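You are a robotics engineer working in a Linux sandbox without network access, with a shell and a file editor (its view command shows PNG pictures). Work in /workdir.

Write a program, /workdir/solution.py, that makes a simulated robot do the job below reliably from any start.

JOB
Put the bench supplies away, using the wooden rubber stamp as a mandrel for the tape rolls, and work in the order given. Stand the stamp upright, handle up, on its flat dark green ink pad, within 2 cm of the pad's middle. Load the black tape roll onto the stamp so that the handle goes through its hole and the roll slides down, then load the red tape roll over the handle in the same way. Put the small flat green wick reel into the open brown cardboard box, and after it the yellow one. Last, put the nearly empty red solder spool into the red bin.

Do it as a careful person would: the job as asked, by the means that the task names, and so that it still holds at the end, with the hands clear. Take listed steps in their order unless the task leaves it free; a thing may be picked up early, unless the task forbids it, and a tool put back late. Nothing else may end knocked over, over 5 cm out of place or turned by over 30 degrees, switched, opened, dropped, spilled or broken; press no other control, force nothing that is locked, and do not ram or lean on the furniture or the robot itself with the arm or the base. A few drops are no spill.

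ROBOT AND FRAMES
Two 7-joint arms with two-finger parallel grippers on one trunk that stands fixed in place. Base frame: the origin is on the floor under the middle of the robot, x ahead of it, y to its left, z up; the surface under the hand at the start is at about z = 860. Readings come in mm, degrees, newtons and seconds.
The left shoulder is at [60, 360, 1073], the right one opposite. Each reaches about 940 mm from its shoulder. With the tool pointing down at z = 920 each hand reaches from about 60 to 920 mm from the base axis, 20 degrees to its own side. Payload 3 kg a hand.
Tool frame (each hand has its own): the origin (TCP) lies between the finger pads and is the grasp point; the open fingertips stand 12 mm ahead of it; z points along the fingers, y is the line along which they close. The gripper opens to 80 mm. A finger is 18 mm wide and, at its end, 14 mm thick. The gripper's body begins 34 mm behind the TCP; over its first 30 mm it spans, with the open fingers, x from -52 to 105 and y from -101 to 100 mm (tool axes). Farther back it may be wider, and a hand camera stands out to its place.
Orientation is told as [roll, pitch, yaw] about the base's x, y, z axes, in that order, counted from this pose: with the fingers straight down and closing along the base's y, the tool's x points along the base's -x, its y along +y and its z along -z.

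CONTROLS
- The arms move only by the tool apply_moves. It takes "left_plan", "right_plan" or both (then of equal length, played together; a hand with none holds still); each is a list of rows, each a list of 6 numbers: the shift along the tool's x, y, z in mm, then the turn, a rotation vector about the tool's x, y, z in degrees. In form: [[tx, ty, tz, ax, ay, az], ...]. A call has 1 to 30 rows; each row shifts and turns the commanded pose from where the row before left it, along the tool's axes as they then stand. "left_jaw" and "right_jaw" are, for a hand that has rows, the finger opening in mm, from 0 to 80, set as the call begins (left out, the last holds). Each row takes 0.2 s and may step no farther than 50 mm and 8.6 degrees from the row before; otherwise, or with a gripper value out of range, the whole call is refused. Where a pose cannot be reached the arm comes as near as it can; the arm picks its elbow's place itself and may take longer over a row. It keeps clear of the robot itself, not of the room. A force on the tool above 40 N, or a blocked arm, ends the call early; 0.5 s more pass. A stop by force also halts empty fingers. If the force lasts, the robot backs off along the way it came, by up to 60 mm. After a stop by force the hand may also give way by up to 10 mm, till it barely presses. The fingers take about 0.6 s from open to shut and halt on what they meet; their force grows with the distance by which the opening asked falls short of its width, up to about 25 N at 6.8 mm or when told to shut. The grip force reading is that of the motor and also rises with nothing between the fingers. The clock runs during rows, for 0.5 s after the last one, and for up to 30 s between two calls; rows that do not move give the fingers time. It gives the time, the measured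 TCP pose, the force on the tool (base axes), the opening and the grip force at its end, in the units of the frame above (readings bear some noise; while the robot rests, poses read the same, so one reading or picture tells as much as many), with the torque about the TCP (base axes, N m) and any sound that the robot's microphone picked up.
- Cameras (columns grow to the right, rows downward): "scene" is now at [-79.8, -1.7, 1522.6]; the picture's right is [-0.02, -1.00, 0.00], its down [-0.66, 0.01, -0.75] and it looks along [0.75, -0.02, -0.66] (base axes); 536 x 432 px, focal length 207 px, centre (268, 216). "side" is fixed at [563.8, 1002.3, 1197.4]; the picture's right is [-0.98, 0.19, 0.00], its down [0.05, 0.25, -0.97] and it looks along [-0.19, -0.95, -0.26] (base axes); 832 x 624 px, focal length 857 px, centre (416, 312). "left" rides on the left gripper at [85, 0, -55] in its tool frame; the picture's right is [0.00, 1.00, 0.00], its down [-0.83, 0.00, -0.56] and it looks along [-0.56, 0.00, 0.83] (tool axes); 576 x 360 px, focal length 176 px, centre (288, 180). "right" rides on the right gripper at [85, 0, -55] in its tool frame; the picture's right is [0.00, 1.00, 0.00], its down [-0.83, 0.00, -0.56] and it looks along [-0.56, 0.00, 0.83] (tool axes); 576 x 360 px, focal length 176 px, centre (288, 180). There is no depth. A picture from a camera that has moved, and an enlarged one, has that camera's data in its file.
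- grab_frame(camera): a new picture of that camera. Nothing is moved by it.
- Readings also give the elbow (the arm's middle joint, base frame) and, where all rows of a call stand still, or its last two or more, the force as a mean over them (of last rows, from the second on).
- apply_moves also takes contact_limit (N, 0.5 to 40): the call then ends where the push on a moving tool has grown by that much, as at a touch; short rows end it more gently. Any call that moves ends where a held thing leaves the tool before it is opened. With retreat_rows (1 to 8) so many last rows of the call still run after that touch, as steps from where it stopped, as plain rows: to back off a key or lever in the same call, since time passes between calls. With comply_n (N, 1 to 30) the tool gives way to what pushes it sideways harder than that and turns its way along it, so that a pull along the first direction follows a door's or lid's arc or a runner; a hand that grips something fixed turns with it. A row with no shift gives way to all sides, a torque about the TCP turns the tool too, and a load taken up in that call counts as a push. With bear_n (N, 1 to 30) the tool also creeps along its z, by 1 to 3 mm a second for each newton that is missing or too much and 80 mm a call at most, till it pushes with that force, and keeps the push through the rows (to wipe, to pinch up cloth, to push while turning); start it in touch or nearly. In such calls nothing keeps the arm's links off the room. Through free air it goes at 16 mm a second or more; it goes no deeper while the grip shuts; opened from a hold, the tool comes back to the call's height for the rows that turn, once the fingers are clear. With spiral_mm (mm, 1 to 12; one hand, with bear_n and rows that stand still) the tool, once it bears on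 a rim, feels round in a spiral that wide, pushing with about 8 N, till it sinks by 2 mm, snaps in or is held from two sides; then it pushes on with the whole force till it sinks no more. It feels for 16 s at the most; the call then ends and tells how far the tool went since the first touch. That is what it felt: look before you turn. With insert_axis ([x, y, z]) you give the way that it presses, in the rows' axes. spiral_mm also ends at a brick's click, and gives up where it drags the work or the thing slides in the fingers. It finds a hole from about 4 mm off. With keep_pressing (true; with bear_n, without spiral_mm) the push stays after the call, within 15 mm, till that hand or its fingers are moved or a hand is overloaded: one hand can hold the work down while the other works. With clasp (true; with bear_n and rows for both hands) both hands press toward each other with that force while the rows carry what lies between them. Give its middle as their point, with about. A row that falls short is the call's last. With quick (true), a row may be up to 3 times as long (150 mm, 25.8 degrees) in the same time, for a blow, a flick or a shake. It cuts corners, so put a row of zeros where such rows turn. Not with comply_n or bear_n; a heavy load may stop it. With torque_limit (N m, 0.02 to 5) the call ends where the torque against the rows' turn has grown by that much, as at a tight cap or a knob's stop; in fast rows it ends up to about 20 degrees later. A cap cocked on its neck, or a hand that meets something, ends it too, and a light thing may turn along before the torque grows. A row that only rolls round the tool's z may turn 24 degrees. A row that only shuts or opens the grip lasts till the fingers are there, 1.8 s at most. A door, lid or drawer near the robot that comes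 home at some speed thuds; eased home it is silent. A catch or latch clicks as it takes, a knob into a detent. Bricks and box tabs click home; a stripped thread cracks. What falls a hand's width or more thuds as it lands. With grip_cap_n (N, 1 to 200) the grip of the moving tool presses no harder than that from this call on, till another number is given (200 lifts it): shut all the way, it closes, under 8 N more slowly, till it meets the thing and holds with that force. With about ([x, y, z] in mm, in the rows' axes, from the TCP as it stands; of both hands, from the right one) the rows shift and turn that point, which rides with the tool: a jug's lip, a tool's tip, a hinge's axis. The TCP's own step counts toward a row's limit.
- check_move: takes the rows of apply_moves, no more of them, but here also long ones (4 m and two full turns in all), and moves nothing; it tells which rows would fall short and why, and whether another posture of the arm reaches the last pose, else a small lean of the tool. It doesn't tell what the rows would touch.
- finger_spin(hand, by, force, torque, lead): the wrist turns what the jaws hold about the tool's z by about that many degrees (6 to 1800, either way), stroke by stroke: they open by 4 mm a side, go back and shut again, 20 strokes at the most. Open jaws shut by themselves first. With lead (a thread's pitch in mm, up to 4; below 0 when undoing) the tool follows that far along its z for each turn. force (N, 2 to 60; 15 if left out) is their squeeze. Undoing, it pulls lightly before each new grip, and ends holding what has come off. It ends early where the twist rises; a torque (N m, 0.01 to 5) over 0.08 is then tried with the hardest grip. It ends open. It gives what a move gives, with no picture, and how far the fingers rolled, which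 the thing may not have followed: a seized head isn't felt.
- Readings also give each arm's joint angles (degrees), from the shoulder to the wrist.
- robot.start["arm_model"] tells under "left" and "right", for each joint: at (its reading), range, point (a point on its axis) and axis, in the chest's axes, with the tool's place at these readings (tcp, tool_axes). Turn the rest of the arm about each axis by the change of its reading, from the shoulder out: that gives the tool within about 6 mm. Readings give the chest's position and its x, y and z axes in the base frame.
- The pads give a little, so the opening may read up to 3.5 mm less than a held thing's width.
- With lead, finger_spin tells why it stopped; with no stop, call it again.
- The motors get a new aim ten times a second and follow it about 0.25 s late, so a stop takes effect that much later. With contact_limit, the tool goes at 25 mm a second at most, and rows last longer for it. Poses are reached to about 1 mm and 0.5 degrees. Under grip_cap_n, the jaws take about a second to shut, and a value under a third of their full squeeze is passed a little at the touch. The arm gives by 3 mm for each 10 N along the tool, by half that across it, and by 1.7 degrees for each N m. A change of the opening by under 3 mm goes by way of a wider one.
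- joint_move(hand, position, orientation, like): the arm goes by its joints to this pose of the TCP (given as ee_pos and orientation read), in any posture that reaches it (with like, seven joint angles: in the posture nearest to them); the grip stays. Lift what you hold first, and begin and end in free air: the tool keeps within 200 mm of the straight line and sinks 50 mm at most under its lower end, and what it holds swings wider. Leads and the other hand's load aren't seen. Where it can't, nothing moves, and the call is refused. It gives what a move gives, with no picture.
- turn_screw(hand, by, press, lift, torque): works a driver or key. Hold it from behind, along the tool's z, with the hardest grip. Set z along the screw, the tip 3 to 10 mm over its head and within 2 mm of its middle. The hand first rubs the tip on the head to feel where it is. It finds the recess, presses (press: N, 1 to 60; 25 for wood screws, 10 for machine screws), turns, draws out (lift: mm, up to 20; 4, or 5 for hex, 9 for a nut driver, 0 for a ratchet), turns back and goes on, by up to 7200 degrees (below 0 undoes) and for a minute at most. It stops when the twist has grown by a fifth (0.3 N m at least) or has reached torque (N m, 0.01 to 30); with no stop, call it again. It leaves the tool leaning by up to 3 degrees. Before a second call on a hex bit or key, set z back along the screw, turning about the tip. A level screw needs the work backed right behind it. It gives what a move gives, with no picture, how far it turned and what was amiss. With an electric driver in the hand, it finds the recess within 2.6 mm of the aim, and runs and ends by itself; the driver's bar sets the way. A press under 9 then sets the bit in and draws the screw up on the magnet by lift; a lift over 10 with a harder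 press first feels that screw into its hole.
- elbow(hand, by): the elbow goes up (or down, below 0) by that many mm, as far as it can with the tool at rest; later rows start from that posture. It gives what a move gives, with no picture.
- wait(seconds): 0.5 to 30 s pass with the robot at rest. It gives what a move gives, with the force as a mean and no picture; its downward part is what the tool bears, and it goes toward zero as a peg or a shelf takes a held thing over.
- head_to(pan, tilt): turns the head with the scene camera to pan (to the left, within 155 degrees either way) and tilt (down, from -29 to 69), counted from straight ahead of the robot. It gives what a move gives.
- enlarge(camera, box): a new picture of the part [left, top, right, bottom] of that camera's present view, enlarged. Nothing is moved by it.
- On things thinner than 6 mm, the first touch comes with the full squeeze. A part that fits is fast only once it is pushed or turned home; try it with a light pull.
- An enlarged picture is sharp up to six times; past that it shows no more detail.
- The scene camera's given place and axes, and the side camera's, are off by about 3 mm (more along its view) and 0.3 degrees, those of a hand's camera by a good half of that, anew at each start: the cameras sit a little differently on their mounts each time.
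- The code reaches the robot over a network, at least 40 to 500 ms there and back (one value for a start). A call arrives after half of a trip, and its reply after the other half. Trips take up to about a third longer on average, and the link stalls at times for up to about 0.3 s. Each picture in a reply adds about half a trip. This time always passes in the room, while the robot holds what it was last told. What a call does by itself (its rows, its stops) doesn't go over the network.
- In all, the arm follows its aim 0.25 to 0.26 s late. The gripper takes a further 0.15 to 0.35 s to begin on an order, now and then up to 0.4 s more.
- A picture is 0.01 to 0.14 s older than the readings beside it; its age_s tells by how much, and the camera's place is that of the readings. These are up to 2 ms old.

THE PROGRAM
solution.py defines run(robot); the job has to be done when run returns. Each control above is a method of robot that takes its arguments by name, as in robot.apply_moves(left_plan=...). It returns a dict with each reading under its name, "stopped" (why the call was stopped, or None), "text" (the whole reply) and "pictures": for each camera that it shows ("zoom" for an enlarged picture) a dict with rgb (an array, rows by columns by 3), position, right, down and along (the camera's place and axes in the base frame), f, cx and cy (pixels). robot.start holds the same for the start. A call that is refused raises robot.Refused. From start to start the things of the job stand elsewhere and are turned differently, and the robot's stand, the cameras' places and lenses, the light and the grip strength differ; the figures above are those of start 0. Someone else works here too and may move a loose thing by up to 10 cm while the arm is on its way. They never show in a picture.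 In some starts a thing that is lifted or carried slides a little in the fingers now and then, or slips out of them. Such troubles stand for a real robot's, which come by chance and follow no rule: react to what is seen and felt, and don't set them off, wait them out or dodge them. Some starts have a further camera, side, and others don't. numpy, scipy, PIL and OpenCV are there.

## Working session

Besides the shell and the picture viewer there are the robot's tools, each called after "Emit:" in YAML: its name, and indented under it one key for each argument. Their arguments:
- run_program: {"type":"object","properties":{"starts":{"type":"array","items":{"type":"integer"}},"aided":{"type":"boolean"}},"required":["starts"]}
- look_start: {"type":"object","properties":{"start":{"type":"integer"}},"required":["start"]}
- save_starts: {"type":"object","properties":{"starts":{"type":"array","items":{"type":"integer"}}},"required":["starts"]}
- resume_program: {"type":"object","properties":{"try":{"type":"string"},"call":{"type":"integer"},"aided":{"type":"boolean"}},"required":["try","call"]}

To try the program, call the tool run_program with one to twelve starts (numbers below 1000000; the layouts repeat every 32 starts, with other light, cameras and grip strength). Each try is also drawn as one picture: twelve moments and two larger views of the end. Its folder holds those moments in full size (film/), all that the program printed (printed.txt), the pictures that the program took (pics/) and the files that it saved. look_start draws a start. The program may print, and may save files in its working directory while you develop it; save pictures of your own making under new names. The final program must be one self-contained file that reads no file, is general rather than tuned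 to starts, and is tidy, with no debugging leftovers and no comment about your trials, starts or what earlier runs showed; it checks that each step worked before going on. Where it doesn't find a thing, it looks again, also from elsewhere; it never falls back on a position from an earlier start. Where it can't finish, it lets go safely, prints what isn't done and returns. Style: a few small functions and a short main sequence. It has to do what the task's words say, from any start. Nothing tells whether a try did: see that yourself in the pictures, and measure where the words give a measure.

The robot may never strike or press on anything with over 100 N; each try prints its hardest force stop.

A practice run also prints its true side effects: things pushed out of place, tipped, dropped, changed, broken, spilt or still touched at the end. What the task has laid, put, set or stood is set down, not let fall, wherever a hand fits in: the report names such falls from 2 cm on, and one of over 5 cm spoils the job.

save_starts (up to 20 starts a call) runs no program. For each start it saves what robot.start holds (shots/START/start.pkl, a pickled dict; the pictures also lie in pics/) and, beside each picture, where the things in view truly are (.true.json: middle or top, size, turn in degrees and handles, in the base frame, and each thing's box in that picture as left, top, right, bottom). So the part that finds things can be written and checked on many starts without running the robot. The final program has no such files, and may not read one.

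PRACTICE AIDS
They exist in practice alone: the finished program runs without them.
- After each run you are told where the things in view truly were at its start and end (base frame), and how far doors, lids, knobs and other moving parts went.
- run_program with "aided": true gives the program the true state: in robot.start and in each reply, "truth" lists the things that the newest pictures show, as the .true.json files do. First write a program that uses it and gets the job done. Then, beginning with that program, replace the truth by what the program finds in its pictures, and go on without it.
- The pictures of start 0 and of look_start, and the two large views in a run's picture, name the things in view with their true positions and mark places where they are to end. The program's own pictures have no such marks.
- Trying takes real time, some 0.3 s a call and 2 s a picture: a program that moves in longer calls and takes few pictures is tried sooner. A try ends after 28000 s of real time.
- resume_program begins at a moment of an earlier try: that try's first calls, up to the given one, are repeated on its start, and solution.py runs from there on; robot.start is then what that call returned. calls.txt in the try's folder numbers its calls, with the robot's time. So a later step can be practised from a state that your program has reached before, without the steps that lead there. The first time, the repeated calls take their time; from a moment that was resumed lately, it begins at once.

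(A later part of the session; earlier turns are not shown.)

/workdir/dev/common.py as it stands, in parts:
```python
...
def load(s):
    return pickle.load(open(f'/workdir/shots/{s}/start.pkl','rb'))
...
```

Emit:
run_program:
  starts: [22,23,24,25,26,27,28,29,30,31]
  aided: false

```text
start 22: the program ran to its end; ended at 253 s after 160 calls; force stops 0; side effects: none; picture: runs/028_start22/film.png
truly, at the start (base frame, mm): rubber stamp middle [539.0, 116.0, 890.0], turned -26.0 degrees; ink pad middle [732.0, 32.0, 865.0], turned 146.0 degrees; insulating tape middle [679.0, 396.0, 869.0], turned -35.0 degrees; insulating tape middle [593.0, 269.0, 869.0], turned -173.0 degrees; desoldering wick reel middle [575.0, -83.0, 864.0], turned -49.0 degrees; shipping box middle [728.0, -209.0, 880.0], turned 177.0 degrees; desoldering wick reel middle [616.0, 8.0, 864.0], turned -13.0 degrees; nearly empty solder spool middle [543.0, -252.0, 881.0], turned 24.0 degrees; reject bin middle [641.0, -572.0, 877.0], turned -53.0 degrees; belt switch middle [825.0, -345.0, 924.0], turned to 50.0 degrees (shut 0.0, open 100.0); hold-down bar middle [858.0, 191.0, 944.0], slid to -0.1 (shut 0.0, open 14.0); stopper switch middle [825.0, -400.0, 924.0], turned to 0.0 degrees (shut 0.0, open 90.0); clamp switch middle [825.0, -455.0, 924.0], turned to 0.0 degrees (shut 0.0, open 90.0)
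truly, at the end (base frame, mm): rubber stamp middle [730.0, 31.0, 900.0], turned 2.0 degrees; ink pad middle [732.0, 32.0, 865.0], turned 146.0 degrees; insulating tape middle [728.0, 30.0, 893.0], turned -23.0 degrees; insulating tape middle [731.0, 31.0, 912.0], turned -142.0 degrees; desoldering wick reel middle [728.0, -210.0, 868.0], turned -9.0 degrees; shipping box middle [728.0, -209.0, 880.0], turned 177.0 degrees; desoldering wick reel middle [729.0, -208.0, 877.0], turned -18.0 degrees; nearly empty solder spool middle [641.0, -571.0, 885.0], turned 32.0 degrees; reject bin middle [641.0, -572.0, 877.0], turned -53.0 degrees
truly, parts that move: belt switch turns from 0 (shut) to 100 (open) degrees: 50 at the start, 50 to 50 on the way, 50 at the end; hold-down bar slides from 0 (shut) to 14 (open) mm: -0.1 at the start, -0.1 to -0.1 on the way, -0.1 at the end; stopper switch turns from 0 (shut) to 90 (open) degrees: 0 at the start, 0 to 0 on the way, 0 at the end; clamp switch turns from 0 (shut) to 90 (open) degrees: 0 at the start, 0 to 0 on the way, 0 at the end; reset button slides from 0 (shut) to 4 (open) mm: -0 at the start, -0 to -0 on the way, -0 at the end; main switch turns from 0 (shut) to 90 (open) degrees: 90 at the start, 90 to 90 on the way, 90 at the end; spares cupboard door turns from 0 (shut) to 110 (open) degrees: 0 at the start, 0 to 0 on the way, 0 at the end; dross drawer slides from 0 (shut) to 42 (open) mm: 0 at the start, 0 to 0 on the way, 0 at the end

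start 23: the program ran to its end; ended at 283 s after 153 calls; force stops 0; side effects: none; picture: runs/028_start23/film.png
truly, at the start (base frame, mm): rubber stamp middle [498.0, -43.0, 890.0], turned 33.0 degrees; ink pad middle [616.0, 59.0, 865.0], turned -11.0 degrees; insulating tape middle [717.0, 265.0, 869.0], turned 78.0 degrees; insulating tape middle [540.0, 218.0, 869.0], turned -76.0 degrees; desoldering wick reel middle [632.0, -86.0, 864.0], turned -95.0 degrees; shipping box middle [734.0, -187.0, 880.0], turned -82.0 degrees; desoldering wick reel middle [732.0, -69.0, 864.0], turned 0.0 degrees; nearly empty solder spool middle [540.0, -218.0, 881.0], turned -142.0 degrees; reject bin middle [581.0, -368.0, 877.0], turned -11.0 degrees; hold-down bar middle [858.0, 141.0, 944.0], slid to -0.1 (shut 0.0, open 14.0); belt switch middle [825.0, -395.0, 924.0], turned to 50.0 degrees (shut 0.0, open 100.0)
truly, at the end (base frame, mm): rubber stamp middle [615.0, 59.0, 900.0], turned 31.0 degrees; ink pad middle [616.0, 59.0, 865.0], turned -11.0 degrees; insulating tape middle [613.0, 59.0, 893.0], turned 85.0 degrees; insulating tape middle [615.0, 59.0, 912.0], turned -77.0 degrees; desoldering wick reel middle [734.0, -187.0, 868.0], turned -70.0 degrees; shipping box middle [734.0, -187.0, 880.0], turned -82.0 degrees; desoldering wick reel middle [736.0, -187.0, 877.0], turned -32.0 degrees; nearly empty solder spool middle [579.0, -369.0, 885.0], turned -124.0 degrees; reject bin middle [581.0, -368.0, 877.0], turned -11.0 degrees
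truly, parts that move: hold-down bar slides from 0 (shut) to 14 (open) mm: -0.1 at the start, -0.1 to -0.1 on the way, -0.1 at the end; belt switch turns from 0 (shut) to 100 (open) degrees: 50 at the start, 50 to 50 on the way, 50 at the end; stopper switch turns from 0 (shut) to 90 (open) degrees: 0 at the start, 0 to 0 on the way, 0 at the end; clamp switch turns from 0 (shut) to 90 (open) degrees: 0 at the start, 0 to 0 on the way, 0 at the end; reset button slides from 0 (shut) to 4 (open) mm: -0 at the start, -0 to -0 on the way, -0 at the end; dross drawer slides from 0 (shut) to 42 (open) mm: 0 at the start, 0 to 0 on the way, 0 at the end; spares cupboard door turns from 0 (shut) to 110 (open) degrees: 0 at the start, 0 to 0 on the way, 0 at the end; main switch turns from 0 (shut) to 90 (open) degrees: 90 at the start, 90 to 90 on the way, 90 at the end

start 24: the program ran to its end; ended at 213 s after 141 calls; force stops 0; side effects: none; picture: runs/028_start24/film.png
truly, at the start (base frame, mm): rubber stamp middle [550.0, 308.0, 890.0], turned 143.0 degrees; ink pad middle [612.0, 112.0, 865.0], turned 76.0 degrees; insulating tape middle [632.0, 474.0, 869.0], turned -97.0 degrees; insulating tape middle [678.0, 359.0, 869.0], turned 122.0 degrees; desoldering wick reel middle [584.0, 0.0, 864.0], turned -173.0 degrees; shipping box middle [624.0, -147.0, 880.0], turned 80.0 degrees; desoldering wick reel middle [474.0, -122.0, 864.0], turned -144.0 degrees; nearly empty solder spool middle [463.0, -281.0, 881.0], turned 71.0 degrees; reject bin middle [582.0, -419.0, 877.0], turned 38.0 degrees; hold-down bar middle [808.0, 241.0, 944.0], slid to -0.1 (shut 0.0, open 14.0); belt switch middle [775.0, -295.0, 924.0], turned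 to 50.0 degrees (shut 0.0, open 100.0); stopper rod middle [821.0, 306.0, 917.0], slid to -0.0 (shut 0.0, open 28.0); stopper switch middle [775.0, -350.0, 924.0], turned to 0.0 degrees (shut 0.0, open 90.0); clamp switch middle [775.0, -405.0, 924.0], turned to 0.0 degrees (shut 0.0, open 90.0); solar panel middle [872.0, 243.0, 918.0], turned -90.0 degrees; soldering pallet middle [872.0, 243.0, 914.0], turned -90.0 degrees
truly, at the end (base frame, mm): rubber stamp middle [611.0, 111.0, 900.0], turned 141.0 degrees; ink pad middle [612.0, 112.0, 865.0], turned 76.0 degrees; insulating tape middle [609.0, 111.0, 893.0], turned -96.0 degrees; insulating tape middle [611.0, 112.0, 912.0], turned 121.0 degrees; desoldering wick reel middle [622.0, -149.0, 868.0], turned 147.0 degrees; shipping box middle [624.0, -147.0, 880.0], turned 80.0 degrees; desoldering wick reel middle [625.0, -146.0, 877.0], turned -149.0 degrees; nearly empty solder spool middle [582.0, -418.0, 885.0], turned 45.0 degrees; reject bin middle [582.0, -419.0, 877.0], turned 38.0 degrees; main switch middle [775.0, -515.0, 923.0], turned to 90.0 degrees (shut 0.0, open 90.0); emergency stop button middle [775.0, -580.0, 939.0], slid to 0.0 (shut 0.0, open 8.0); reset button middle [775.0, -460.0, 917.0], slid to -0.0 (shut 0.0, open 4.0); clamp switch middle [775.0, -405.0, 924.0], turned to 0.0 degrees (shut 0.0, open 90.0); stopper switch middle [775.0, -350.0, 924.0], turned to 0.0 degrees (shut 0.0, open 90.0)
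truly, parts that move: hold-down bar slides from 0 (shut) to 14 (open) mm: -0.1 at the start, -0.1 to -0.1 on the way, -0.1 at the end; belt switch turns from 0 (shut) to 100 (open) degrees: 50 at the start, 50 to 50 on the way, 50 at the end; stopper rod slides from 0 (shut) to 28 (open) mm: -0 at the start, -0 to -0 on the way, -0 at the end; stopper switch turns from 0 (shut) to 90 (open) degrees: 0 at the start, 0 to 0 on the way, 0 at the end; clamp switch turns from 0 (shut) to 90 (open) degrees: 0 at the start, 0 to 0 on the way, 0 at the end; reset button slides from 0 (shut) to 4 (open) mm: -0 at the start, -0 to -0 on the way, -0 at the end; main switch turns from 0 (shut) to 90 (open) degrees: 90 at the start, 90 to 90 on the way, 90 at the end; emergency stop button slides from 0 (shut) to 8 (open) mm: 0 at the start, 0 to 0 on the way, 0 at the end

start 25: the program ran to its end; ended at 245 s after 138 calls; force stops 0; side effects: none; picture: runs/028_start25/film.png
truly, at the start (base frame, mm): rubber stamp middle [658.0, 83.0, 890.0], turned 166.0 degrees; ink pad middle [742.0, 22.0, 865.0], turned -89.0 degrees; insulating tape middle [713.0, 343.0, 869.0], turned 53.0 degrees; insulating tape middle [588.0, 296.0, 869.0], turned 137.0 degrees; desoldering wick reel middle [733.0, -101.0, 864.0], turned -71.0 degrees; shipping box middle [650.0, -252.0, 880.0], turned 142.0 degrees; desoldering wick reel middle [608.0, -118.0, 864.0], turned -93.0 degrees; nearly empty solder spool middle [521.0, -152.0, 881.0], turned -108.0 degrees; reject bin middle [532.0, -402.0, 877.0], turned -111.0 degrees; hold-down bar middle [858.0, 141.0, 944.0], slid to -0.1 (shut 0.0, open 14.0); solar panel middle [922.0, 143.0, 918.0], turned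 -90.0 degrees; soldering pallet middle [922.0, 143.0, 914.0], turned -90.0 degrees; belt switch middle [825.0, -395.0, 924.0], turned to 50.0 degrees (shut 0.0, open 100.0); stopper switch middle [825.0, -450.0, 924.0], turned to 0.0 degrees (shut 0.0, open 90.0)
truly, at the end (base frame, mm): rubber stamp middle [742.0, 21.0, 900.0], turned -175.0 degrees; ink pad middle [742.0, 22.0, 865.0], turned -89.0 degrees; insulating tape middle [741.0, 21.0, 893.0], turned 63.0 degrees; insulating tape middle [743.0, 23.0, 912.0], turned 146.0 degrees; desoldering wick reel middle [650.0, -253.0, 868.0], turned -78.0 degrees; shipping box middle [650.0, -252.0, 880.0], turned 142.0 degrees; desoldering wick reel middle [650.0, -252.0, 877.0], turned -95.0 degrees; nearly empty solder spool middle [533.0, -401.0, 885.0], turned -149.0 degrees; reject bin middle [532.0, -402.0, 877.0], turned -111.0 degrees
truly, parts that move: hold-down bar slides from 0 (shut) to 14 (open) mm: -0.1 at the start, -0.1 to -0.1 on the way, -0.1 at the end; belt switch turns from 0 (shut) to 100 (open) degrees: 50 at the start, 50 to 50 on the way, 50 at the end; stopper switch turns from 0 (shut) to 90 (open) degrees: 0 at the start, 0 to 0 on the way, 0 at the end; clamp switch turns from 0 (shut) to 90 (open) degrees: 0 at the start, 0 to 0 on the way, 0 at the end; reset button slides from 0 (shut) to 4 (open) mm: -0 at the start, -0 to -0 on the way, -0 at the end; dross drawer slides from 0 (shut) to 42 (open) mm: 0 at the start, 0 to 0 on the way, 0 at the end; spares cupboard door turns from 0 (shut) to 110 (open) degrees: 0 at the start, 0 to 0 on the way, 0 at the end; tester lid turns from 0 (shut) to 100 (open) degrees: 0 at the start, 0 to 0 on the way, 0 at the end

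start 26: the program ran to its end; ended at 219 s after 143 calls; force stops 0; side effects: none; picture: runs/028_start26/film.png
truly, at the start (base frame, mm): rubber stamp middle [622.0, 110.0, 890.0], turned 134.0 degrees; ink pad middle [736.0, 134.0, 865.0], turned -168.0 degrees; insulating tape middle [727.0, 264.0, 869.0], turned 102.0 degrees; insulating tape middle [534.0, 414.0, 869.0], turned -131.0 degrees; desoldering wick reel middle [633.0, -9.0, 864.0], turned 56.0 degrees; shipping box middle [732.0, -132.0, 880.0], turned -8.0 degrees; desoldering wick reel middle [556.0, 33.0, 864.0], turned 1.0 degrees; nearly empty solder spool middle [671.0, -337.0, 881.0], turned 9.0 degrees; reject bin middle [539.0, -506.0, 877.0], turned -32.0 degrees; hold-down bar middle [858.0, 241.0, 944.0], slid to -0.1 (shut 0.0, open 14.0); belt switch middle [825.0, -295.0, 924.0], turned to 50.0 degrees (shut 0.0, open 100.0); stopper switch middle [825.0, -350.0, 924.0], turned to 0.0 degrees (shut 0.0, open 90.0); solar panel middle [922.0, 243.0, 918.0], turned -90.0 degrees; soldering pallet middle [922.0, 243.0, 914.0], turned -90.0 degrees; clamp switch middle [825.0, -405.0, 924.0], turned to 0.0 degrees (shut 0.0, open 90.0); reset button middle [825.0, -460.0, 917.0], slid to -0.0 (shut 0.0, open 4.0)
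truly, at the end (base frame, mm): rubber stamp middle [736.0, 134.0, 900.0], turned 131.0 degrees; ink pad middle [736.0, 134.0, 865.0], turned -168.0 degrees; insulating tape middle [734.0, 135.0, 893.0], turned 108.0 degrees; insulating tape middle [736.0, 134.0, 912.0], turned -133.0 degrees; desoldering wick reel middle [731.0, -134.0, 868.0], turned 128.0 degrees; shipping box middle [732.0, -132.0, 880.0], turned -8.0 degrees; desoldering wick reel middle [731.0, -132.0, 877.0], turned 1.0 degrees; nearly empty solder spool middle [538.0, -508.0, 885.0], turned 75.0 degrees; reject bin middle [539.0, -506.0, 877.0], turned -32.0 degrees
truly, parts that move: hold-down bar slides from 0 (shut) to 14 (open) mm: -0.1 at the start, -0.1 to -0.1 on the way, -0.1 at the end; belt switch turns from 0 (shut) to 100 (open) degrees: 50 at the start, 50 to 50 on the way, 50 at the end; stopper switch turns from 0 (shut) to 90 (open) degrees: 0 at the start, 0 to 0 on the way, 0 at the end; clamp switch turns from 0 (shut) to 90 (open) degrees: 0 at the start, 0 to 0 on the way, 0 at the end; reset button slides from 0 (shut) to 4 (open) mm: -0 at the start, -0 to -0 on the way, -0 at the end; main switch turns from 0 (shut) to 90 (open) degrees: 90 at the start, 90 to 90 on the way, 90 at the end; emergency stop button slides from 0 (shut) to 8 (open) mm: 0 at the start, 0 to 0 on the way, 0 at the end; dross drawer slides from 0 (shut) to 42 (open) mm: 0 at the start, 0 to 0 on the way, 0 at the end

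start 27: the program ran to its end; ended at 233 s after 156 calls; force stops 0; side effects: none; picture: runs/028_start27/film.png
truly, at the start (base frame, mm): rubber stamp middle [697.0, 60.0, 890.0], turned 116.0 degrees; ink pad middle [490.0, -32.0, 865.0], turned 167.0 degrees; insulating tape middle [464.0, 136.0, 869.0], turned 178.0 degrees; insulating tape middle [527.0, 289.0, 869.0], turned 147.0 degrees; desoldering wick reel middle [652.0, -51.0, 864.0], turned 120.0 degrees; shipping box middle [639.0, -226.0, 880.0], turned 153.0 degrees; desoldering wick reel middle [538.0, 40.0, 864.0], turned 93.0 degrees; nearly empty solder spool middle [471.0, -409.0, 881.0], turned 37.0 degrees; reject bin middle [635.0, -362.0, 877.0], turned 171.0 degrees; hold-down bar middle [808.0, 141.0, 944.0], slid to -0.1 (shut 0.0, open 14.0); stopper rod middle [821.0, 206.0, 917.0], slid to -0.0 (shut 0.0, open 28.0); belt switch middle [775.0, -395.0, 924.0], turned to 50.0 degrees (shut 0.0, open 100.0); stopper switch middle [775.0, -450.0, 924.0], turned to 0.0 degrees (shut 0.0, open 90.0); solar panel middle [872.0, 143.0, 918.0], turned -90.0 degrees; soldering pallet middle [872.0, 143.0, 914.0], turned -90.0 degrees; clamp switch middle [775.0, -505.0, 924.0], turned to 0.0 degrees (shut 0.0, open 90.0)
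truly, at the end (base frame, mm): rubber stamp middle [489.0, -32.0, 900.0], turned 115.0 degrees; ink pad middle [490.0, -32.0, 865.0], turned 167.0 degrees; insulating tape middle [486.0, -33.0, 893.0], turned 177.0 degrees; insulating tape middle [490.0, -32.0, 912.0], turned 133.0 degrees; desoldering wick reel middle [638.0, -227.0, 868.0], turned 130.0 degrees; shipping box middle [639.0, -226.0, 880.0], turned 153.0 degrees; desoldering wick reel middle [641.0, -227.0, 877.0], turned 118.0 degrees; nearly empty solder spool middle [637.0, -362.0, 885.0], turned 52.0 degrees; reject bin middle [635.0, -362.0, 877.0], turned 171.0 degrees; clamp switch middle [775.0, -505.0, 924.0], turned to 0.0 degrees (shut 0.0, open 90.0); stopper switch middle [775.0, -450.0, 924.0], turned to 0.0 degrees (shut 0.0, open 90.0); belt switch middle [775.0, -395.0, 924.0], turned to 50.0 degrees (shut 0.0, open 100.0); reset button middle [775.0, -560.0, 917.0], slid to -0.0 (shut 0.0, open 4.0); main switch middle [775.0, -615.0, 923.0], turned to 90.0 degrees (shut 0.0, open 90.0)
truly, parts that move: hold-down bar slides from 0 (shut) to 14 (open) mm: -0.1 at the start, -0.1 to -0.1 on the way, -0.1 at the end; stopper rod slides from 0 (shut) to 28 (open) mm: -0 at the start, -0 to -0 on the way, -0 at the end; belt switch turns from 0 (shut) to 100 (open) degrees: 50 at the start, 50 to 50 on the way, 50 at the end; stopper switch turns from 0 (shut) to 90 (open) degrees: 0 at the start, 0 to 0 on the way, 0 at the end; clamp switch turns from 0 (shut) to 90 (open) degrees: 0 at the start, 0 to 0 on the way, 0 at the end; reset button slides from 0 (shut) to 4 (open) mm: -0 at the start, -0 to -0 on the way, -0 at the end; main switch turns from 0 (shut) to 90 (open) degrees: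 90 at the start, 90 to 90 on the way, 90 at the end; dross drawer slides from 0 (shut) to 42 (open) mm: 0 at the start, 0 to 0 on the way, 0 at the end

start 28: the program ran to its end; ended at 236 s after 143 calls; force stops 0; side effects: none; picture: runs/028_start28/film.png
truly, at the start (base frame, mm): rubber stamp middle [559.0, 6.0, 890.0], turned -28.0 degrees; ink pad middle [638.0, 273.0, 865.0], turned -78.0 degrees; insulating tape middle [439.0, 307.0, 869.0], turned -150.0 degrees; insulating tape middle [433.0, 187.0, 869.0], turned 84.0 degrees; desoldering wick reel middle [638.0, 131.0, 864.0], turned -63.0 degrees; shipping box middle [589.0, -156.0, 880.0], turned 7.0 degrees; desoldering wick reel middle [488.0, 72.0, 864.0], turned 64.0 degrees; nearly empty solder spool middle [430.0, -186.0, 881.0], turned -42.0 degrees; reject bin middle [431.0, -463.0, 877.0], turned -148.0 degrees; belt switch middle [725.0, -345.0, 924.0], turned to 50.0 degrees (shut 0.0, open 100.0); hold-down bar middle [758.0, 191.0, 944.0], slid to -0.1 (shut 0.0, open 14.0); stopper rod middle [771.0, 256.0, 917.0], slid to -0.0 (shut 0.0, open 28.0); stopper switch middle [725.0, -400.0, 924.0], turned to 0.0 degrees (shut 0.0, open 90.0); clamp switch middle [725.0, -455.0, 924.0], turned to 0.0 degrees (shut 0.0, open 90.0); solar panel middle [822.0, 193.0, 918.0], turned -90.0 degrees; soldering pallet middle [822.0, 193.0, 914.0], turned -90.0 degrees
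truly, at the end (base frame, mm): rubber stamp middle [638.0, 273.0, 900.0], turned -28.0 degrees; ink pad middle [638.0, 273.0, 865.0], turned -78.0 degrees; insulating tape middle [637.0, 274.0, 893.0], turned -151.0 degrees; insulating tape middle [638.0, 273.0, 912.0], turned 97.0 degrees; desoldering wick reel middle [588.0, -156.0, 868.0], turned -62.0 degrees; shipping box middle [589.0, -156.0, 880.0], turned 7.0 degrees; desoldering wick reel middle [591.0, -156.0, 877.0], turned 64.0 degrees; nearly empty solder spool middle [430.0, -463.0, 885.0], turned -18.0 degrees; reject bin middle [431.0, -463.0, 877.0], turned -148.0 degrees; clamp switch middle [725.0, -455.0, 924.0], turned to 0.0 degrees (shut 0.0, open 90.0); reset button middle [725.0, -510.0, 917.0], slid to -0.0 (shut 0.0, open 4.0); stopper switch middle [725.0, -400.0, 924.0], turned to 0.0 degrees (shut 0.0, open 90.0); main switch middle [725.0, -565.0, 923.0], turned to 90.0 degrees (shut 0.0, open 90.0); emergency stop button middle [725.0, -630.0, 939.0], slid to 0.0 (shut 0.0, open 8.0); belt switch middle [725.0, -345.0, 924.0], turned to 50.0 degrees (shut 0.0, open 100.0)
truly, parts that move: belt switch turns from 0 (shut) to 100 (open) degrees: 50 at the start, 50 to 50 on the way, 50 at the end; hold-down bar slides from 0 (shut) to 14 (open) mm: -0.1 at the start, -0.1 to -0.1 on the way, -0.1 at the end; stopper rod slides from 0 (shut) to 28 (open) mm: -0 at the start, -0 to -0 on the way, -0 at the end; stopper switch turns from 0 (shut) to 90 (open) degrees: 0 at the start, 0 to 0 on the way, 0 at the end; clamp switch turns from 0 (shut) to 90 (open) degrees: 0 at the start, 0 to 0 on the way, 0 at the end; reset button slides from 0 (shut) to 4 (open) mm: -0 at the start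, -0 to -0 on the way, -0 at the end; main switch turns from 0 (shut) to 90 (open) degrees: 90 at the start, 90 to 90 on the way, 90 at the end; emergency stop button slides from 0 (shut) to 8 (open) mm: 0 at the start, 0 to 0 on the way, 0 at the end

start 29: the program ran to its end; ended at 190 s after 136 calls; force stops 0; side effects: none; picture: runs/028_start29/film.png
truly, at the start (base frame, mm): rubber stamp middle [541.0, 99.0, 890.0], turned -74.0 degrees; ink pad middle [459.0, 201.0, 865.0], turned -151.0 degrees; insulating tape middle [545.0, 340.0, 869.0], turned 163.0 degrees; insulating tape middle [589.0, 18.0, 869.0], turned -96.0 degrees; desoldering wick reel middle [593.0, -98.0, 864.0], turned -75.0 degrees; shipping box middle [699.0, -150.0, 880.0], turned 87.0 degrees; desoldering wick reel middle [504.0, -73.0, 864.0], turned 124.0 degrees; nearly empty solder spool middle [479.0, -242.0, 881.0], turned 120.0 degrees; reject bin middle [574.0, -471.0, 877.0], turned -178.0 degrees; hold-down bar middle [808.0, 191.0, 944.0], slid to -0.1 (shut 0.0, open 14.0); belt switch middle [775.0, -345.0, 924.0], turned to 50.0 degrees (shut 0.0, open 100.0); stopper switch middle [775.0, -400.0, 924.0], turned to 0.0 degrees (shut 0.0, open 90.0); solar panel middle [872.0, 193.0, 918.0], turned -90.0 degrees; clamp switch middle [775.0, -455.0, 924.0], turned to 0.0 degrees (shut 0.0, open 90.0); soldering pallet middle [872.0, 193.0, 914.0], turned -90.0 degrees; reset button middle [775.0, -510.0, 917.0], slid to -0.0 (shut 0.0, open 4.0)
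truly, at the end (base frame, mm): rubber stamp middle [458.0, 202.0, 900.0], turned -76.0 degrees; ink pad middle [459.0, 201.0, 865.0], turned -152.0 degrees; insulating tape middle [457.0, 200.0, 893.0], turned 164.0 degrees; insulating tape middle [460.0, 202.0, 912.0], turned -96.0 degrees; desoldering wick reel middle [697.0, -149.0, 868.0], turned -103.0 degrees; shipping box middle [699.0, -150.0, 880.0], turned 87.0 degrees; desoldering wick reel middle [701.0, -150.0, 877.0], turned 117.0 degrees; nearly empty solder spool middle [575.0, -472.0, 885.0], turned -148.0 degrees; reject bin middle [574.0, -471.0, 877.0], turned -178.0 degrees; clamp switch middle [775.0, -455.0, 924.0], turned to 0.0 degrees (shut 0.0, open 90.0); reset button middle [775.0, -510.0, 917.0], slid to -0.0 (shut 0.0, open 4.0); stopper switch middle [775.0, -400.0, 924.0], turned to 0.0 degrees (shut 0.0, open 90.0); main switch middle [775.0, -565.0, 923.0], turned to 90.0 degrees (shut 0.0, open 90.0); emergency stop button middle [775.0, -630.0, 939.0], slid to 0.0 (shut 0.0, open 8.0); belt switch middle [775.0, -345.0, 924.0], turned to 50.0 degrees (shut 0.0, open 100.0)
truly, parts that move: hold-down bar slides from 0 (shut) to 14 (open) mm: -0.1 at the start, -0.1 to -0.1 on the way, -0.1 at the end; belt switch turns from 0 (shut) to 100 (open) degrees: 50 at the start, 50 to 50 on the way, 50 at the end; stopper switch turns from 0 (shut) to 90 (open) degrees: 0 at the start, 0 to 0 on the way, 0 at the end; clamp switch turns from 0 (shut) to 90 (open) degrees: 0 at the start, 0 to 0 on the way, 0 at the end; reset button slides from 0 (shut) to 4 (open) mm: -0 at the start, -0 to -0 on the way, -0 at the end; main switch turns from 0 (shut) to 90 (open) degrees: 90 at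 the start, 90 to 90 on the way, 90 at the end; emergency stop button slides from 0 (shut) to 8 (open) mm: 0 at the start, 0 to 0 on the way, 0 at the end; dross drawer slides from 0 (shut) to 42 (open) mm: 0 at the start, 0 to 0 on the way, 0 at the end

start 30: the program ran to its end; ended at 207 s after 147 calls; force stops 0; side effects: none; picture: runs/028_start30/film.png
truly, at the start (base frame, mm): rubber stamp middle [453.0, 265.0, 890.0], turned 97.0 degrees; ink pad middle [591.0, 229.0, 865.0], turned -52.0 degrees; insulating tape middle [468.0, 345.0, 869.0], turned -52.0 degrees; insulating tape middle [572.0, 399.0, 869.0], turned 24.0 degrees; desoldering wick reel middle [657.0, -44.0, 864.0], turned -140.0 degrees; shipping box middle [694.0, -173.0, 880.0], turned -159.0 degrees; desoldering wick reel middle [574.0, -48.0, 864.0], turned 137.0 degrees; nearly empty solder spool middle [555.0, -162.0, 881.0], turned 108.0 degrees; reject bin middle [602.0, -308.0, 877.0], turned 84.0 degrees; belt switch middle [775.0, -345.0, 924.0], turned to 50.0 degrees (shut 0.0, open 100.0); stopper switch middle [775.0, -400.0, 924.0], turned to 0.0 degrees (shut 0.0, open 90.0); hold-down bar middle [808.0, 191.0, 944.0], slid to -0.1 (shut 0.0, open 14.0); stopper rod middle [821.0, 256.0, 917.0], slid to -0.0 (shut 0.0, open 28.0); clamp switch middle [775.0, -455.0, 924.0], turned to 0.0 degrees (shut 0.0, open 90.0); solar panel middle [872.0, 193.0, 918.0], turned -90.0 degrees; soldering pallet middle [872.0, 193.0, 914.0], turned -90.0 degrees
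truly, at the end (base frame, mm): rubber stamp middle [590.0, 230.0, 900.0], turned 97.0 degrees; ink pad middle [591.0, 229.0, 865.0], turned -52.0 degrees; insulating tape middle [588.0, 230.0, 893.0], turned -52.0 degrees; insulating tape middle [592.0, 231.0, 912.0], turned 23.0 degrees; desoldering wick reel middle [696.0, -175.0, 868.0], turned -76.0 degrees; shipping box middle [694.0, -173.0, 880.0], turned -159.0 degrees; desoldering wick reel middle [692.0, -172.0, 877.0], turned 141.0 degrees; nearly empty solder spool middle [604.0, -308.0, 885.0], turned 104.0 degrees; reject bin middle [602.0, -308.0, 877.0], turned 84.0 degrees; clamp switch middle [775.0, -455.0, 924.0], turned to 0.0 degrees (shut 0.0, open 90.0); reset button middle [775.0, -510.0, 917.0], slid to -0.0 (shut 0.0, open 4.0); stopper switch middle [775.0, -400.0, 924.0], turned to 0.0 degrees (shut 0.0, open 90.0); main switch middle [775.0, -565.0, 923.0], turned to 90.0 degrees (shut 0.0, open 90.0); emergency stop button middle [775.0, -630.0, 939.0], slid to 0.0 (shut 0.0, open 8.0); belt switch middle [775.0, -345.0, 924.0], turned to 50.0 degrees (shut 0.0, open 100.0)
truly, parts that move: belt switch turns from 0 (shut) to 100 (open) degrees: 50 at the start, 50 to 50 on the way, 50 at the end; stopper switch turns from 0 (shut) to 90 (open) degrees: 0 at the start, 0 to 0 on the way, 0 at the end; hold-down bar slides from 0 (shut) to 14 (open) mm: -0.1 at the start, -0.1 to -0.1 on the way, -0.1 at the end; stopper rod slides from 0 (shut) to 28 (open) mm: -0 at the start, -0 to -0 on the way, -0 at the end; clamp switch turns from 0 (shut) to 90 (open) degrees: 0 at the start, 0 to 0 on the way, 0 at the end; reset button slides from 0 (shut) to 4 (open) mm: -0 at the start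, -0 to -0 on the way, -0 at the end; main switch turns from 0 (shut) to 90 (open) degrees: 90 at the start, 90 to 90 on the way, 90 at the end; emergency stop button slides from 0 (shut) to 8 (open) mm: 0 at the start, 0 to 0 on the way, 0 at the end

start 31: the program ran to its end; ended at 202 s after 136 calls; force stops 0; side effects: none; picture: runs/028_start31/film.png
truly, at the start (base frame, mm): rubber stamp middle [513.0, 274.0, 890.0], turned -100.0 degrees; ink pad middle [671.0, 94.0, 865.0], turned 127.0 degrees; insulating tape middle [579.0, 484.0, 869.0], turned 37.0 degrees; insulating tape middle [537.0, 356.0, 869.0], turned 38.0 degrees; desoldering wick reel middle [722.0, -86.0, 864.0], turned -178.0 degrees; shipping box middle [655.0, -256.0, 880.0], turned -85.0 degrees; desoldering wick reel middle [506.0, -11.0, 864.0], turned 143.0 degrees; nearly empty solder spool middle [565.0, -97.0, 881.0], turned -30.0 degrees; reject bin middle [587.0, -396.0, 877.0], turned -149.0 degrees; belt switch middle [825.0, -295.0, 924.0], turned to 50.0 degrees (shut 0.0, open 100.0); stopper switch middle [825.0, -350.0, 924.0], turned to 0.0 degrees (shut 0.0, open 90.0); clamp switch middle [825.0, -405.0, 924.0], turned to 0.0 degrees (shut 0.0, open 90.0)
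truly, at the end (base frame, mm): rubber stamp middle [672.0, 94.0, 900.0], turned -100.0 degrees; ink pad middle [671.0, 94.0, 865.0], turned 127.0 degrees; insulating tape middle [671.0, 94.0, 893.0], turned 36.0 degrees; insulating tape middle [672.0, 95.0, 912.0], turned 40.0 degrees; desoldering wick reel middle [654.0, -255.0, 868.0], turned -178.0 degrees; shipping box middle [655.0, -256.0, 880.0], turned -85.0 degrees; desoldering wick reel middle [656.0, -257.0, 877.0], turned 138.0 degrees; nearly empty solder spool middle [588.0, -396.0, 885.0], turned -33.0 degrees; reject bin middle [587.0, -396.0, 877.0], turned -149.0 degrees
truly, parts that move: belt switch turns from 0 (shut) to 100 (open) degrees: 50 at the start, 50 to 50 on the way, 50 at the end; stopper switch turns from 0 (shut) to 90 (open) degrees: 0 at the start, 0 to 0 on the way, 0 at the end; clamp switch turns from 0 (shut) to 90 (open) degrees: 0 at the start, 0 to 0 on the way, 0 at the end; reset button slides from 0 (shut) to 4 (open) mm: -0 at the start, -0 to -0 on the way, -0 at the end; main switch turns from 0 (shut) to 90 (open) degrees: 90 at the start, 90 to 90 on the way, 90 at the end; emergency stop button slides from 0 (shut) to 8 (open) mm: 0 at the start, 0 to 0 on the way, 0 at the end; hold-down bar slides from 0 (shut) to 14 (open) mm: -0.1 at the start, -0.1 to -0.1 on the way, -0.1 at the end; stopper rod slides from 0 (shut) to 28 (open) mm: -0 at the start, -0 to -0 on the way, -0 at the end
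```

```bash
cd /workdir/runs; ls 028_start22 028_start22/film; ls 028_start22/pics | tail -4; head -5 028_start22/calls.txt | cut -c1-250; for s in 22 23 24 25 26 27 28 29 30 31; do echo "start $s: printed $(wc -c < 028_start$s/printed.txt) bytes; grips $(grep -c 'grip_cap_n' 028_start$s/calls.txt); slips $(grep -ci 'held thing\|left the' 028_start$s/calls.txt); joint_move $(grep -c joint_move 028_start$s/calls.txt)"; done
```

```text
028_start22:
calls.txt
film
film.png
pics
printed.txt
solution.py

028_start22/film:
00_0s.png
01_20s.png
02_38s.png
03_55s.png
04_73s.png
05_94s.png
06_105s.png
07_127s.png
08_157s.png
09_189s.png
10_224s.png
11_253s.png
180_right.json
180_right.png
190_right.json
190_right.png
1 2.1 s apply_moves
2 3.6 s apply_moves
3 3.8 s grab_frame
4 6.5 s apply_moves
5 6.7 s grab_frame
start 22: printed 0 bytes; grips 0; slips 0; joint_move 0
start 23: printed 0 bytes; grips 0; slips 0; joint_move 0
start 24: printed 0 bytes; grips 0; slips 0; joint_move 0
start 25: printed 0 bytes; grips 0; slips 0; joint_move 0
start 26: printed 0 bytes; grips 0; slips 0; joint_move 0
start 27: printed 0 bytes; grips 0; slips 0; joint_move 0
start 28: printed 0 bytes; grips 0; slips 0; joint_move 0
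start 29: printed 0 bytes; grips 0; slips 0; joint_move 0
start 30: printed 0 bytes; grips 0; slips 0; joint_move 0
start 31: printed 0 bytes; grips 0; slips 0; joint_move 0
```

View /workdir/runs/028_start27/film.png

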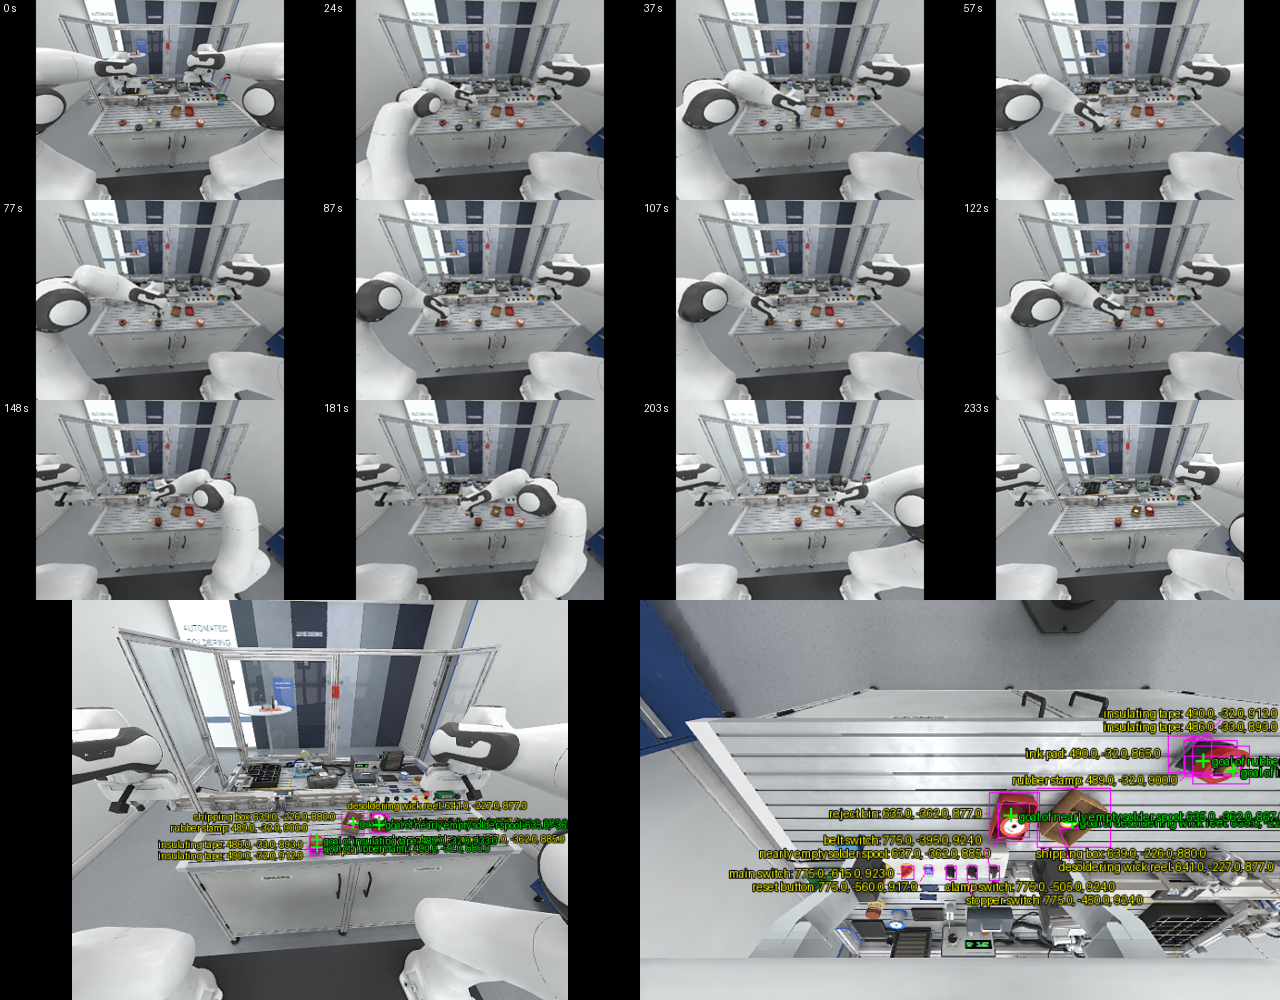

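```bash
cd /workdir/dev; cat ../runs/028_start27/pics/190_right.json 2>/dev/null | head -c 600; ls ../runs/028_start27/pics | grep png | tr '\n' ' '; echo; cat > fin.py <<'EOF'
import json,glob,numpy as np
for s in range(22,32):
    out=[]
    for f in sorted(glob.glob(f'../runs/028_start{s}/pics/*.json')):
        j=json.load(open(f)); p=np.array(j['position']); k=f.split('/')[-1][:-5]
        if 'scene' in k or 'side' in k: continue
        out.append(f"{k[:5]}:{p[2]:.0f}")
    print(s,len(out),' '.join(out))
EOF
python fin.py
```

```text
000_left.png 000_right.png 000_scene.png 000_side.png 003_right.png 006_right.png 010_left.png 011_left.png 013_left.png 017_left.png 022_left.png 023_left.png 025_left.png 033_left.png 036_left.png 039_left.png 041_left.png 045_left.png 050_left.png 052_left.png 062_left.png 064_left.png 065_left.png 068_left.png 072_left.png 080_left.png 083_left.png 085_left.png 089_left.png 094_left.png 096_left.png 104_left.png 108_right.png 111_right.png 114_right.png 119_right.png 120_right.png 122_right.png 131_right.png 134_right.png 136_right.png 140_right.png 146_right.png 148_right.png 157_right.png 160_right.png 162_right.png 165_right.png 170_right.png 171_right.png 173_right.png 183_right.png 
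22 49 000_l:1172 000_r:1242 003_r:1224 006_r:1223 010_l:1058 013_l:1001 016_l:945 022_l:1005 023_l:1005 026_l:1003 033_l:956 037_l:1056 039_l:1059 040_l:1058 044_l:960 049_l:934 054_l:1034 057_l:1038 069_l:1060 071_l:1056 074_l:960 080_l:933 087_l:1085 090_l:1057 092_l:959 095_l:932 102_l:1020 104_l:1020 112_l:1056 116_r:1051 118_r:949 123_r:929 128_r:1004 129_r:1004 131_r:1004 140_r:1055 143_r:1056 145_r:950 148_r:928 153_r:1004 155_r:1006 163_r:1052 165_r:1054 167_r:981 172_r:956 176_r:1004 177_r:1004 180_r:1002 190_r:1054
23 46 000_l:1270 000_r:1204 003_r:1222 007_l:1054 010_l:1001 014_l:944 019_l:1006 020_l:1006 023_l:1007 031_l:954 034_l:1057 038_l:1057 040_l:961 041_l:961 050_l:933 056_l:1019 058_l:1022 069_l:1059 072_l:1056 075_l:960 080_l:933 085_l:1018 088_l:1019 097_l:1057 102_r:1054 105_r:949 108_r:929 113_r:1004 115_r:1008 118_r:1007 119_r:1007 121_r:1005 129_r:1053 132_r:1054 135_r:949 141_r:929 145_r:1004 147_r:1004 157_r:1051 159_r:1053 162_r:982 166_r:956 171_r:1003 172_r:1003 174_r:1003 182_r:1055
24 47 000_l:1244 000_r:1197 003_r:1223 006_r:1225 010_l:1227 012_l:1054 013_l:1054 016_l:1002 019_l:943 024_l:1006 025_l:1006 028_l:1007 035_l:953 039_l:1056 041_l:1054 042_l:1054 045_l:961 049_l:933 054_l:1020 056_l:1022 065_l:1059 067_l:1055 068_l:1055 071_l:960 074_l:934 081_l:1019 083_l:1019 092_l:1055 096_r:1054 098_r:950 102_r:929 106_r:1003 109_r:1004 118_r:1055 121_r:1054 123_r:949 126_r:929 131_r:1005 133_r:1006 143_r:1053 145_r:1055 147_r:983 150_r:957 155_r:1005 156_r:1005 158_r:1006 167_r:1054
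25 45 000_l:1183 000_r:1239 003_r:1222 006_r:1227 010_l:1054 011_l:1054 013_l:1000 018_l:944 023_l:1008 026_l:1007 032_l:954 036_l:1057 038_l:1058 039_l:1058 043_l:961 048_l:933 053_l:1034 056_l:1037 065_l:1058 068_l:1057 069_l:1057 071_l:960 075_l:934 081_l:1036 084_l:1035 094_l:1056 098_r:1054 100_r:948 104_r:928 108_r:1004 111_r:1005 119_r:1052 122_r:1054 124_r:949 127_r:928 132_r:1005 134_r:1004 142_r:1053 145_r:1056 146_r:1056 148_r:980 151_r:956 156_r:1009 158_r:1008 166_r:1052
26 42 000_l:1241 000_r:1222 003_r:1225 006_r:1222 010_l:1055 013_l:1002 016_l:945 021_l:1006 024_l:1007 033_l:955 037_l:1056 039_l:1053 042_l:963 046_l:933 052_l:1036 055_l:1037 065_l:1058 068_l:1056 070_l:959 075_l:934 081_l:1035 084_l:1034 094_l:1056 098_r:1050 100_r:948 105_r:929 110_r:1005 112_r:1004 121_r:1053 124_r:1054 127_r:948 131_r:928 136_r:1006 138_r:1003 146_r:1053 148_r:1054 151_r:981 154_r:956 159_r:1006 160_r:1006 162_r:1006 170_r:1052
27 50 000_l:1216 000_r:1254 003_r:1226 006_r:1224 010_l:1053 011_l:1053 013_l:1000 017_l:945 022_l:1006 023_l:1006 025_l:1006 033_l:956 036_l:1057 039_l:1056 041_l:960 045_l:932 050_l:1017 052_l:1021 062_l:1058 064_l:1058 065_l:1058 068_l:959 072_l:933 080_l:1087 083_l:1056 085_l:960 089_l:932 094_l:1020 096_l:1017 104_l:1055 108_r:1054 111_r:946 114_r:928 119_r:1003 120_r:1003 122_r:1003 131_r:1054 134_r:1053 136_r:949 140_r:928 146_r:1004 148_r:1004 157_r:1052 160_r:1054 162_r:981 165_r:957 170_r:1010 171_r:1010 173_r:1010 183_r:1053
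28 44 000_l:1259 000_r:1194 003_r:1224 006_r:1224 011_l:1055 012_l:1055 015_l:1001 020_l:944 025_l:1041 026_l:1041 029_l:1044 037_l:955 041_l:1056 044_l:1042 045_l:1042 047_l:943 051_l:919 056_l:1022 058_l:1022 067_l:1042 070_l:1055 072_l:961 076_l:934 082_l:1035 084_l:1035 094_l:1056 098_r:1050 100_r:950 105_r:928 110_r:1004 112_r:1005 121_r:1054 124_r:1054 126_r:948 130_r:928 135_r:1003 137_r:1002 146_r:1052 149_r:1054 151_r:982 154_r:957 159_r:1006 161_r:1004 170_r:1054
29 44 000_l:1204 000_r:1181 003_r:1226 006_r:1221 010_l:1054 011_l:1054 013_l:1003 017_l:945 022_l:1007 024_l:1006 031_l:956 034_l:1058 037_l:1058 039_l:959 042_l:934 047_l:1018 050_l:1020 058_l:1058 061_l:1056 063_l:961 066_l:935 071_l:1020 074_l:1021 082_l:1055 086_r:1053 089_r:947 093_r:929 098_r:1004 099_r:1004 101_r:1003 111_r:1055 114_r:1054 116_r:949 119_r:930 124_r:1003 126_r:1002 134_r:1053 137_r:1055 138_r:1056 140_r:982 144_r:956 149_r:1002 151_r:1002 160_r:1054
30 42 000_l:1262 000_r:1227 003_r:1224 006_r:1225 010_l:1229 012_l:1054 015_l:1000 018_l:944 023_l:1007 026_l:1006 034_l:955 038_l:1056 041_l:1056 044_l:958 048_l:933 053_l:1017 056_l:1018 066_l:1057 069_l:1056 073_l:960 077_l:934 082_l:1016 085_l:1019 093_l:1054 097_r:1053 100_r:951 104_r:929 110_r:1005 113_r:1004 121_r:1052 124_r:1056 126_r:947 129_r:929 135_r:1006 137_r:1005 148_r:1053 150_r:1055 152_r:982 157_r:956 162_r:1003 164_r:1004 174_r:1054
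31 44 000_l:1263 000_r:1227 003_r:1224 006_r:1223 010_l:1055 011_l:1055 013_l:1000 017_l:944 022_l:1007 025_l:1005 031_l:955 034_l:1056 037_l:1054 038_l:1054 040_l:961 045_l:933 050_l:1017 053_l:1020 061_l:1058 064_l:1056 066_l:959 069_l:933 075_l:1018 077_l:1017 086_l:1057 092_r:1056 095_r:950 098_r:929 103_r:1004 105_r:1003 115_r:1053 117_r:1056 120_r:950 123_r:927 128_r:1004 130_r:1003 138_r:1052 140_r:1054 143_r:981 146_r:958 151_r:1008 152_r:1008 154_r:1007 162_r:1054
```

```bash
cd /workdir/dev; cat > fin2.py <<'EOF'
import cv2,numpy as np
def im(s,k,size=170,box=(208,110,368,270)):
    a=cv2.imread(f'../runs/028_start{s}/pics/{k}.png')[box[1]:box[3],box[0]:box[2]]
    a=cv2.resize(a,(size,size*(box[3]-box[1])//(box[2]-box[0])),interpolation=cv2.INTER_CUBIC)
    cv2.putText(a,f'{s} {k[:3]}',(3,14),0,.45,(255,0,0),1); return a
C={22:('112_left','163_right','190_right'),23:('097_left','157_right','182_right'),24:('092_left','143_right','167_right'),25:('094_left','142_right','166_right'),26:('094_left','146_right','170_right'),27:('104_left','157_right','183_right'),28:('094_left','146_right','170_right'),29:('082_left','134_right','160_right'),30:('093_left','148_right','174_right'),31:('086_left','138_right','162_right')}
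cv2.imwrite('m1.png',np.vstack([np.hstack([im(s,C[s][r],box=(208,60,368,220)) for s in C]) for r in range(3)]))
B=(108,0,468,360)
cv2.imwrite('m2.png',np.vstack([np.hstack([im(s,k+'_left',330,B) for k in ks]) for s,ks in ((22,('074','080','087','090','102')),(27,('068','072','080','083','094')))]))
EOF
python fin2.py; sed -n '62,76p' ../runs/028_start22/calls.txt | tr '\n' ';'; echo; sed -n '56,70p' ../runs/028_start27/calls.txt | tr '\n' ';'; cmp ../solution.py ../runs/028_start22/solution.py && echo same
```

```text
62 98.0 s apply_moves;63 98.9 s apply_moves;64 99.1 s grab_frame;65 101.5 s apply_moves;66 104.5 s apply_moves;67 106.0 s apply_moves;68 107.1 s apply_moves;69 108.8 s apply_moves;70 109.0 s grab_frame;71 112.7 s apply_moves;72 112.9 s grab_frame;73 114.9 s apply_moves;74 115.1 s grab_frame;75 116.8 s apply_moves;76 118.7 s apply_moves;
56 83.8 s grab_frame;57 85.2 s apply_moves;58 87.0 s apply_moves;59 87.1 s grab_frame;60 89.4 s apply_moves;61 91.4 s apply_moves;62 93.7 s apply_moves;63 95.2 s apply_moves;64 96.2 s apply_moves;65 97.6 s apply_moves;66 97.7 s grab_frame;67 101.5 s apply_moves;68 101.7 s grab_frame;69 103.6 s apply_moves;70 103.7 s grab_frame;same
```

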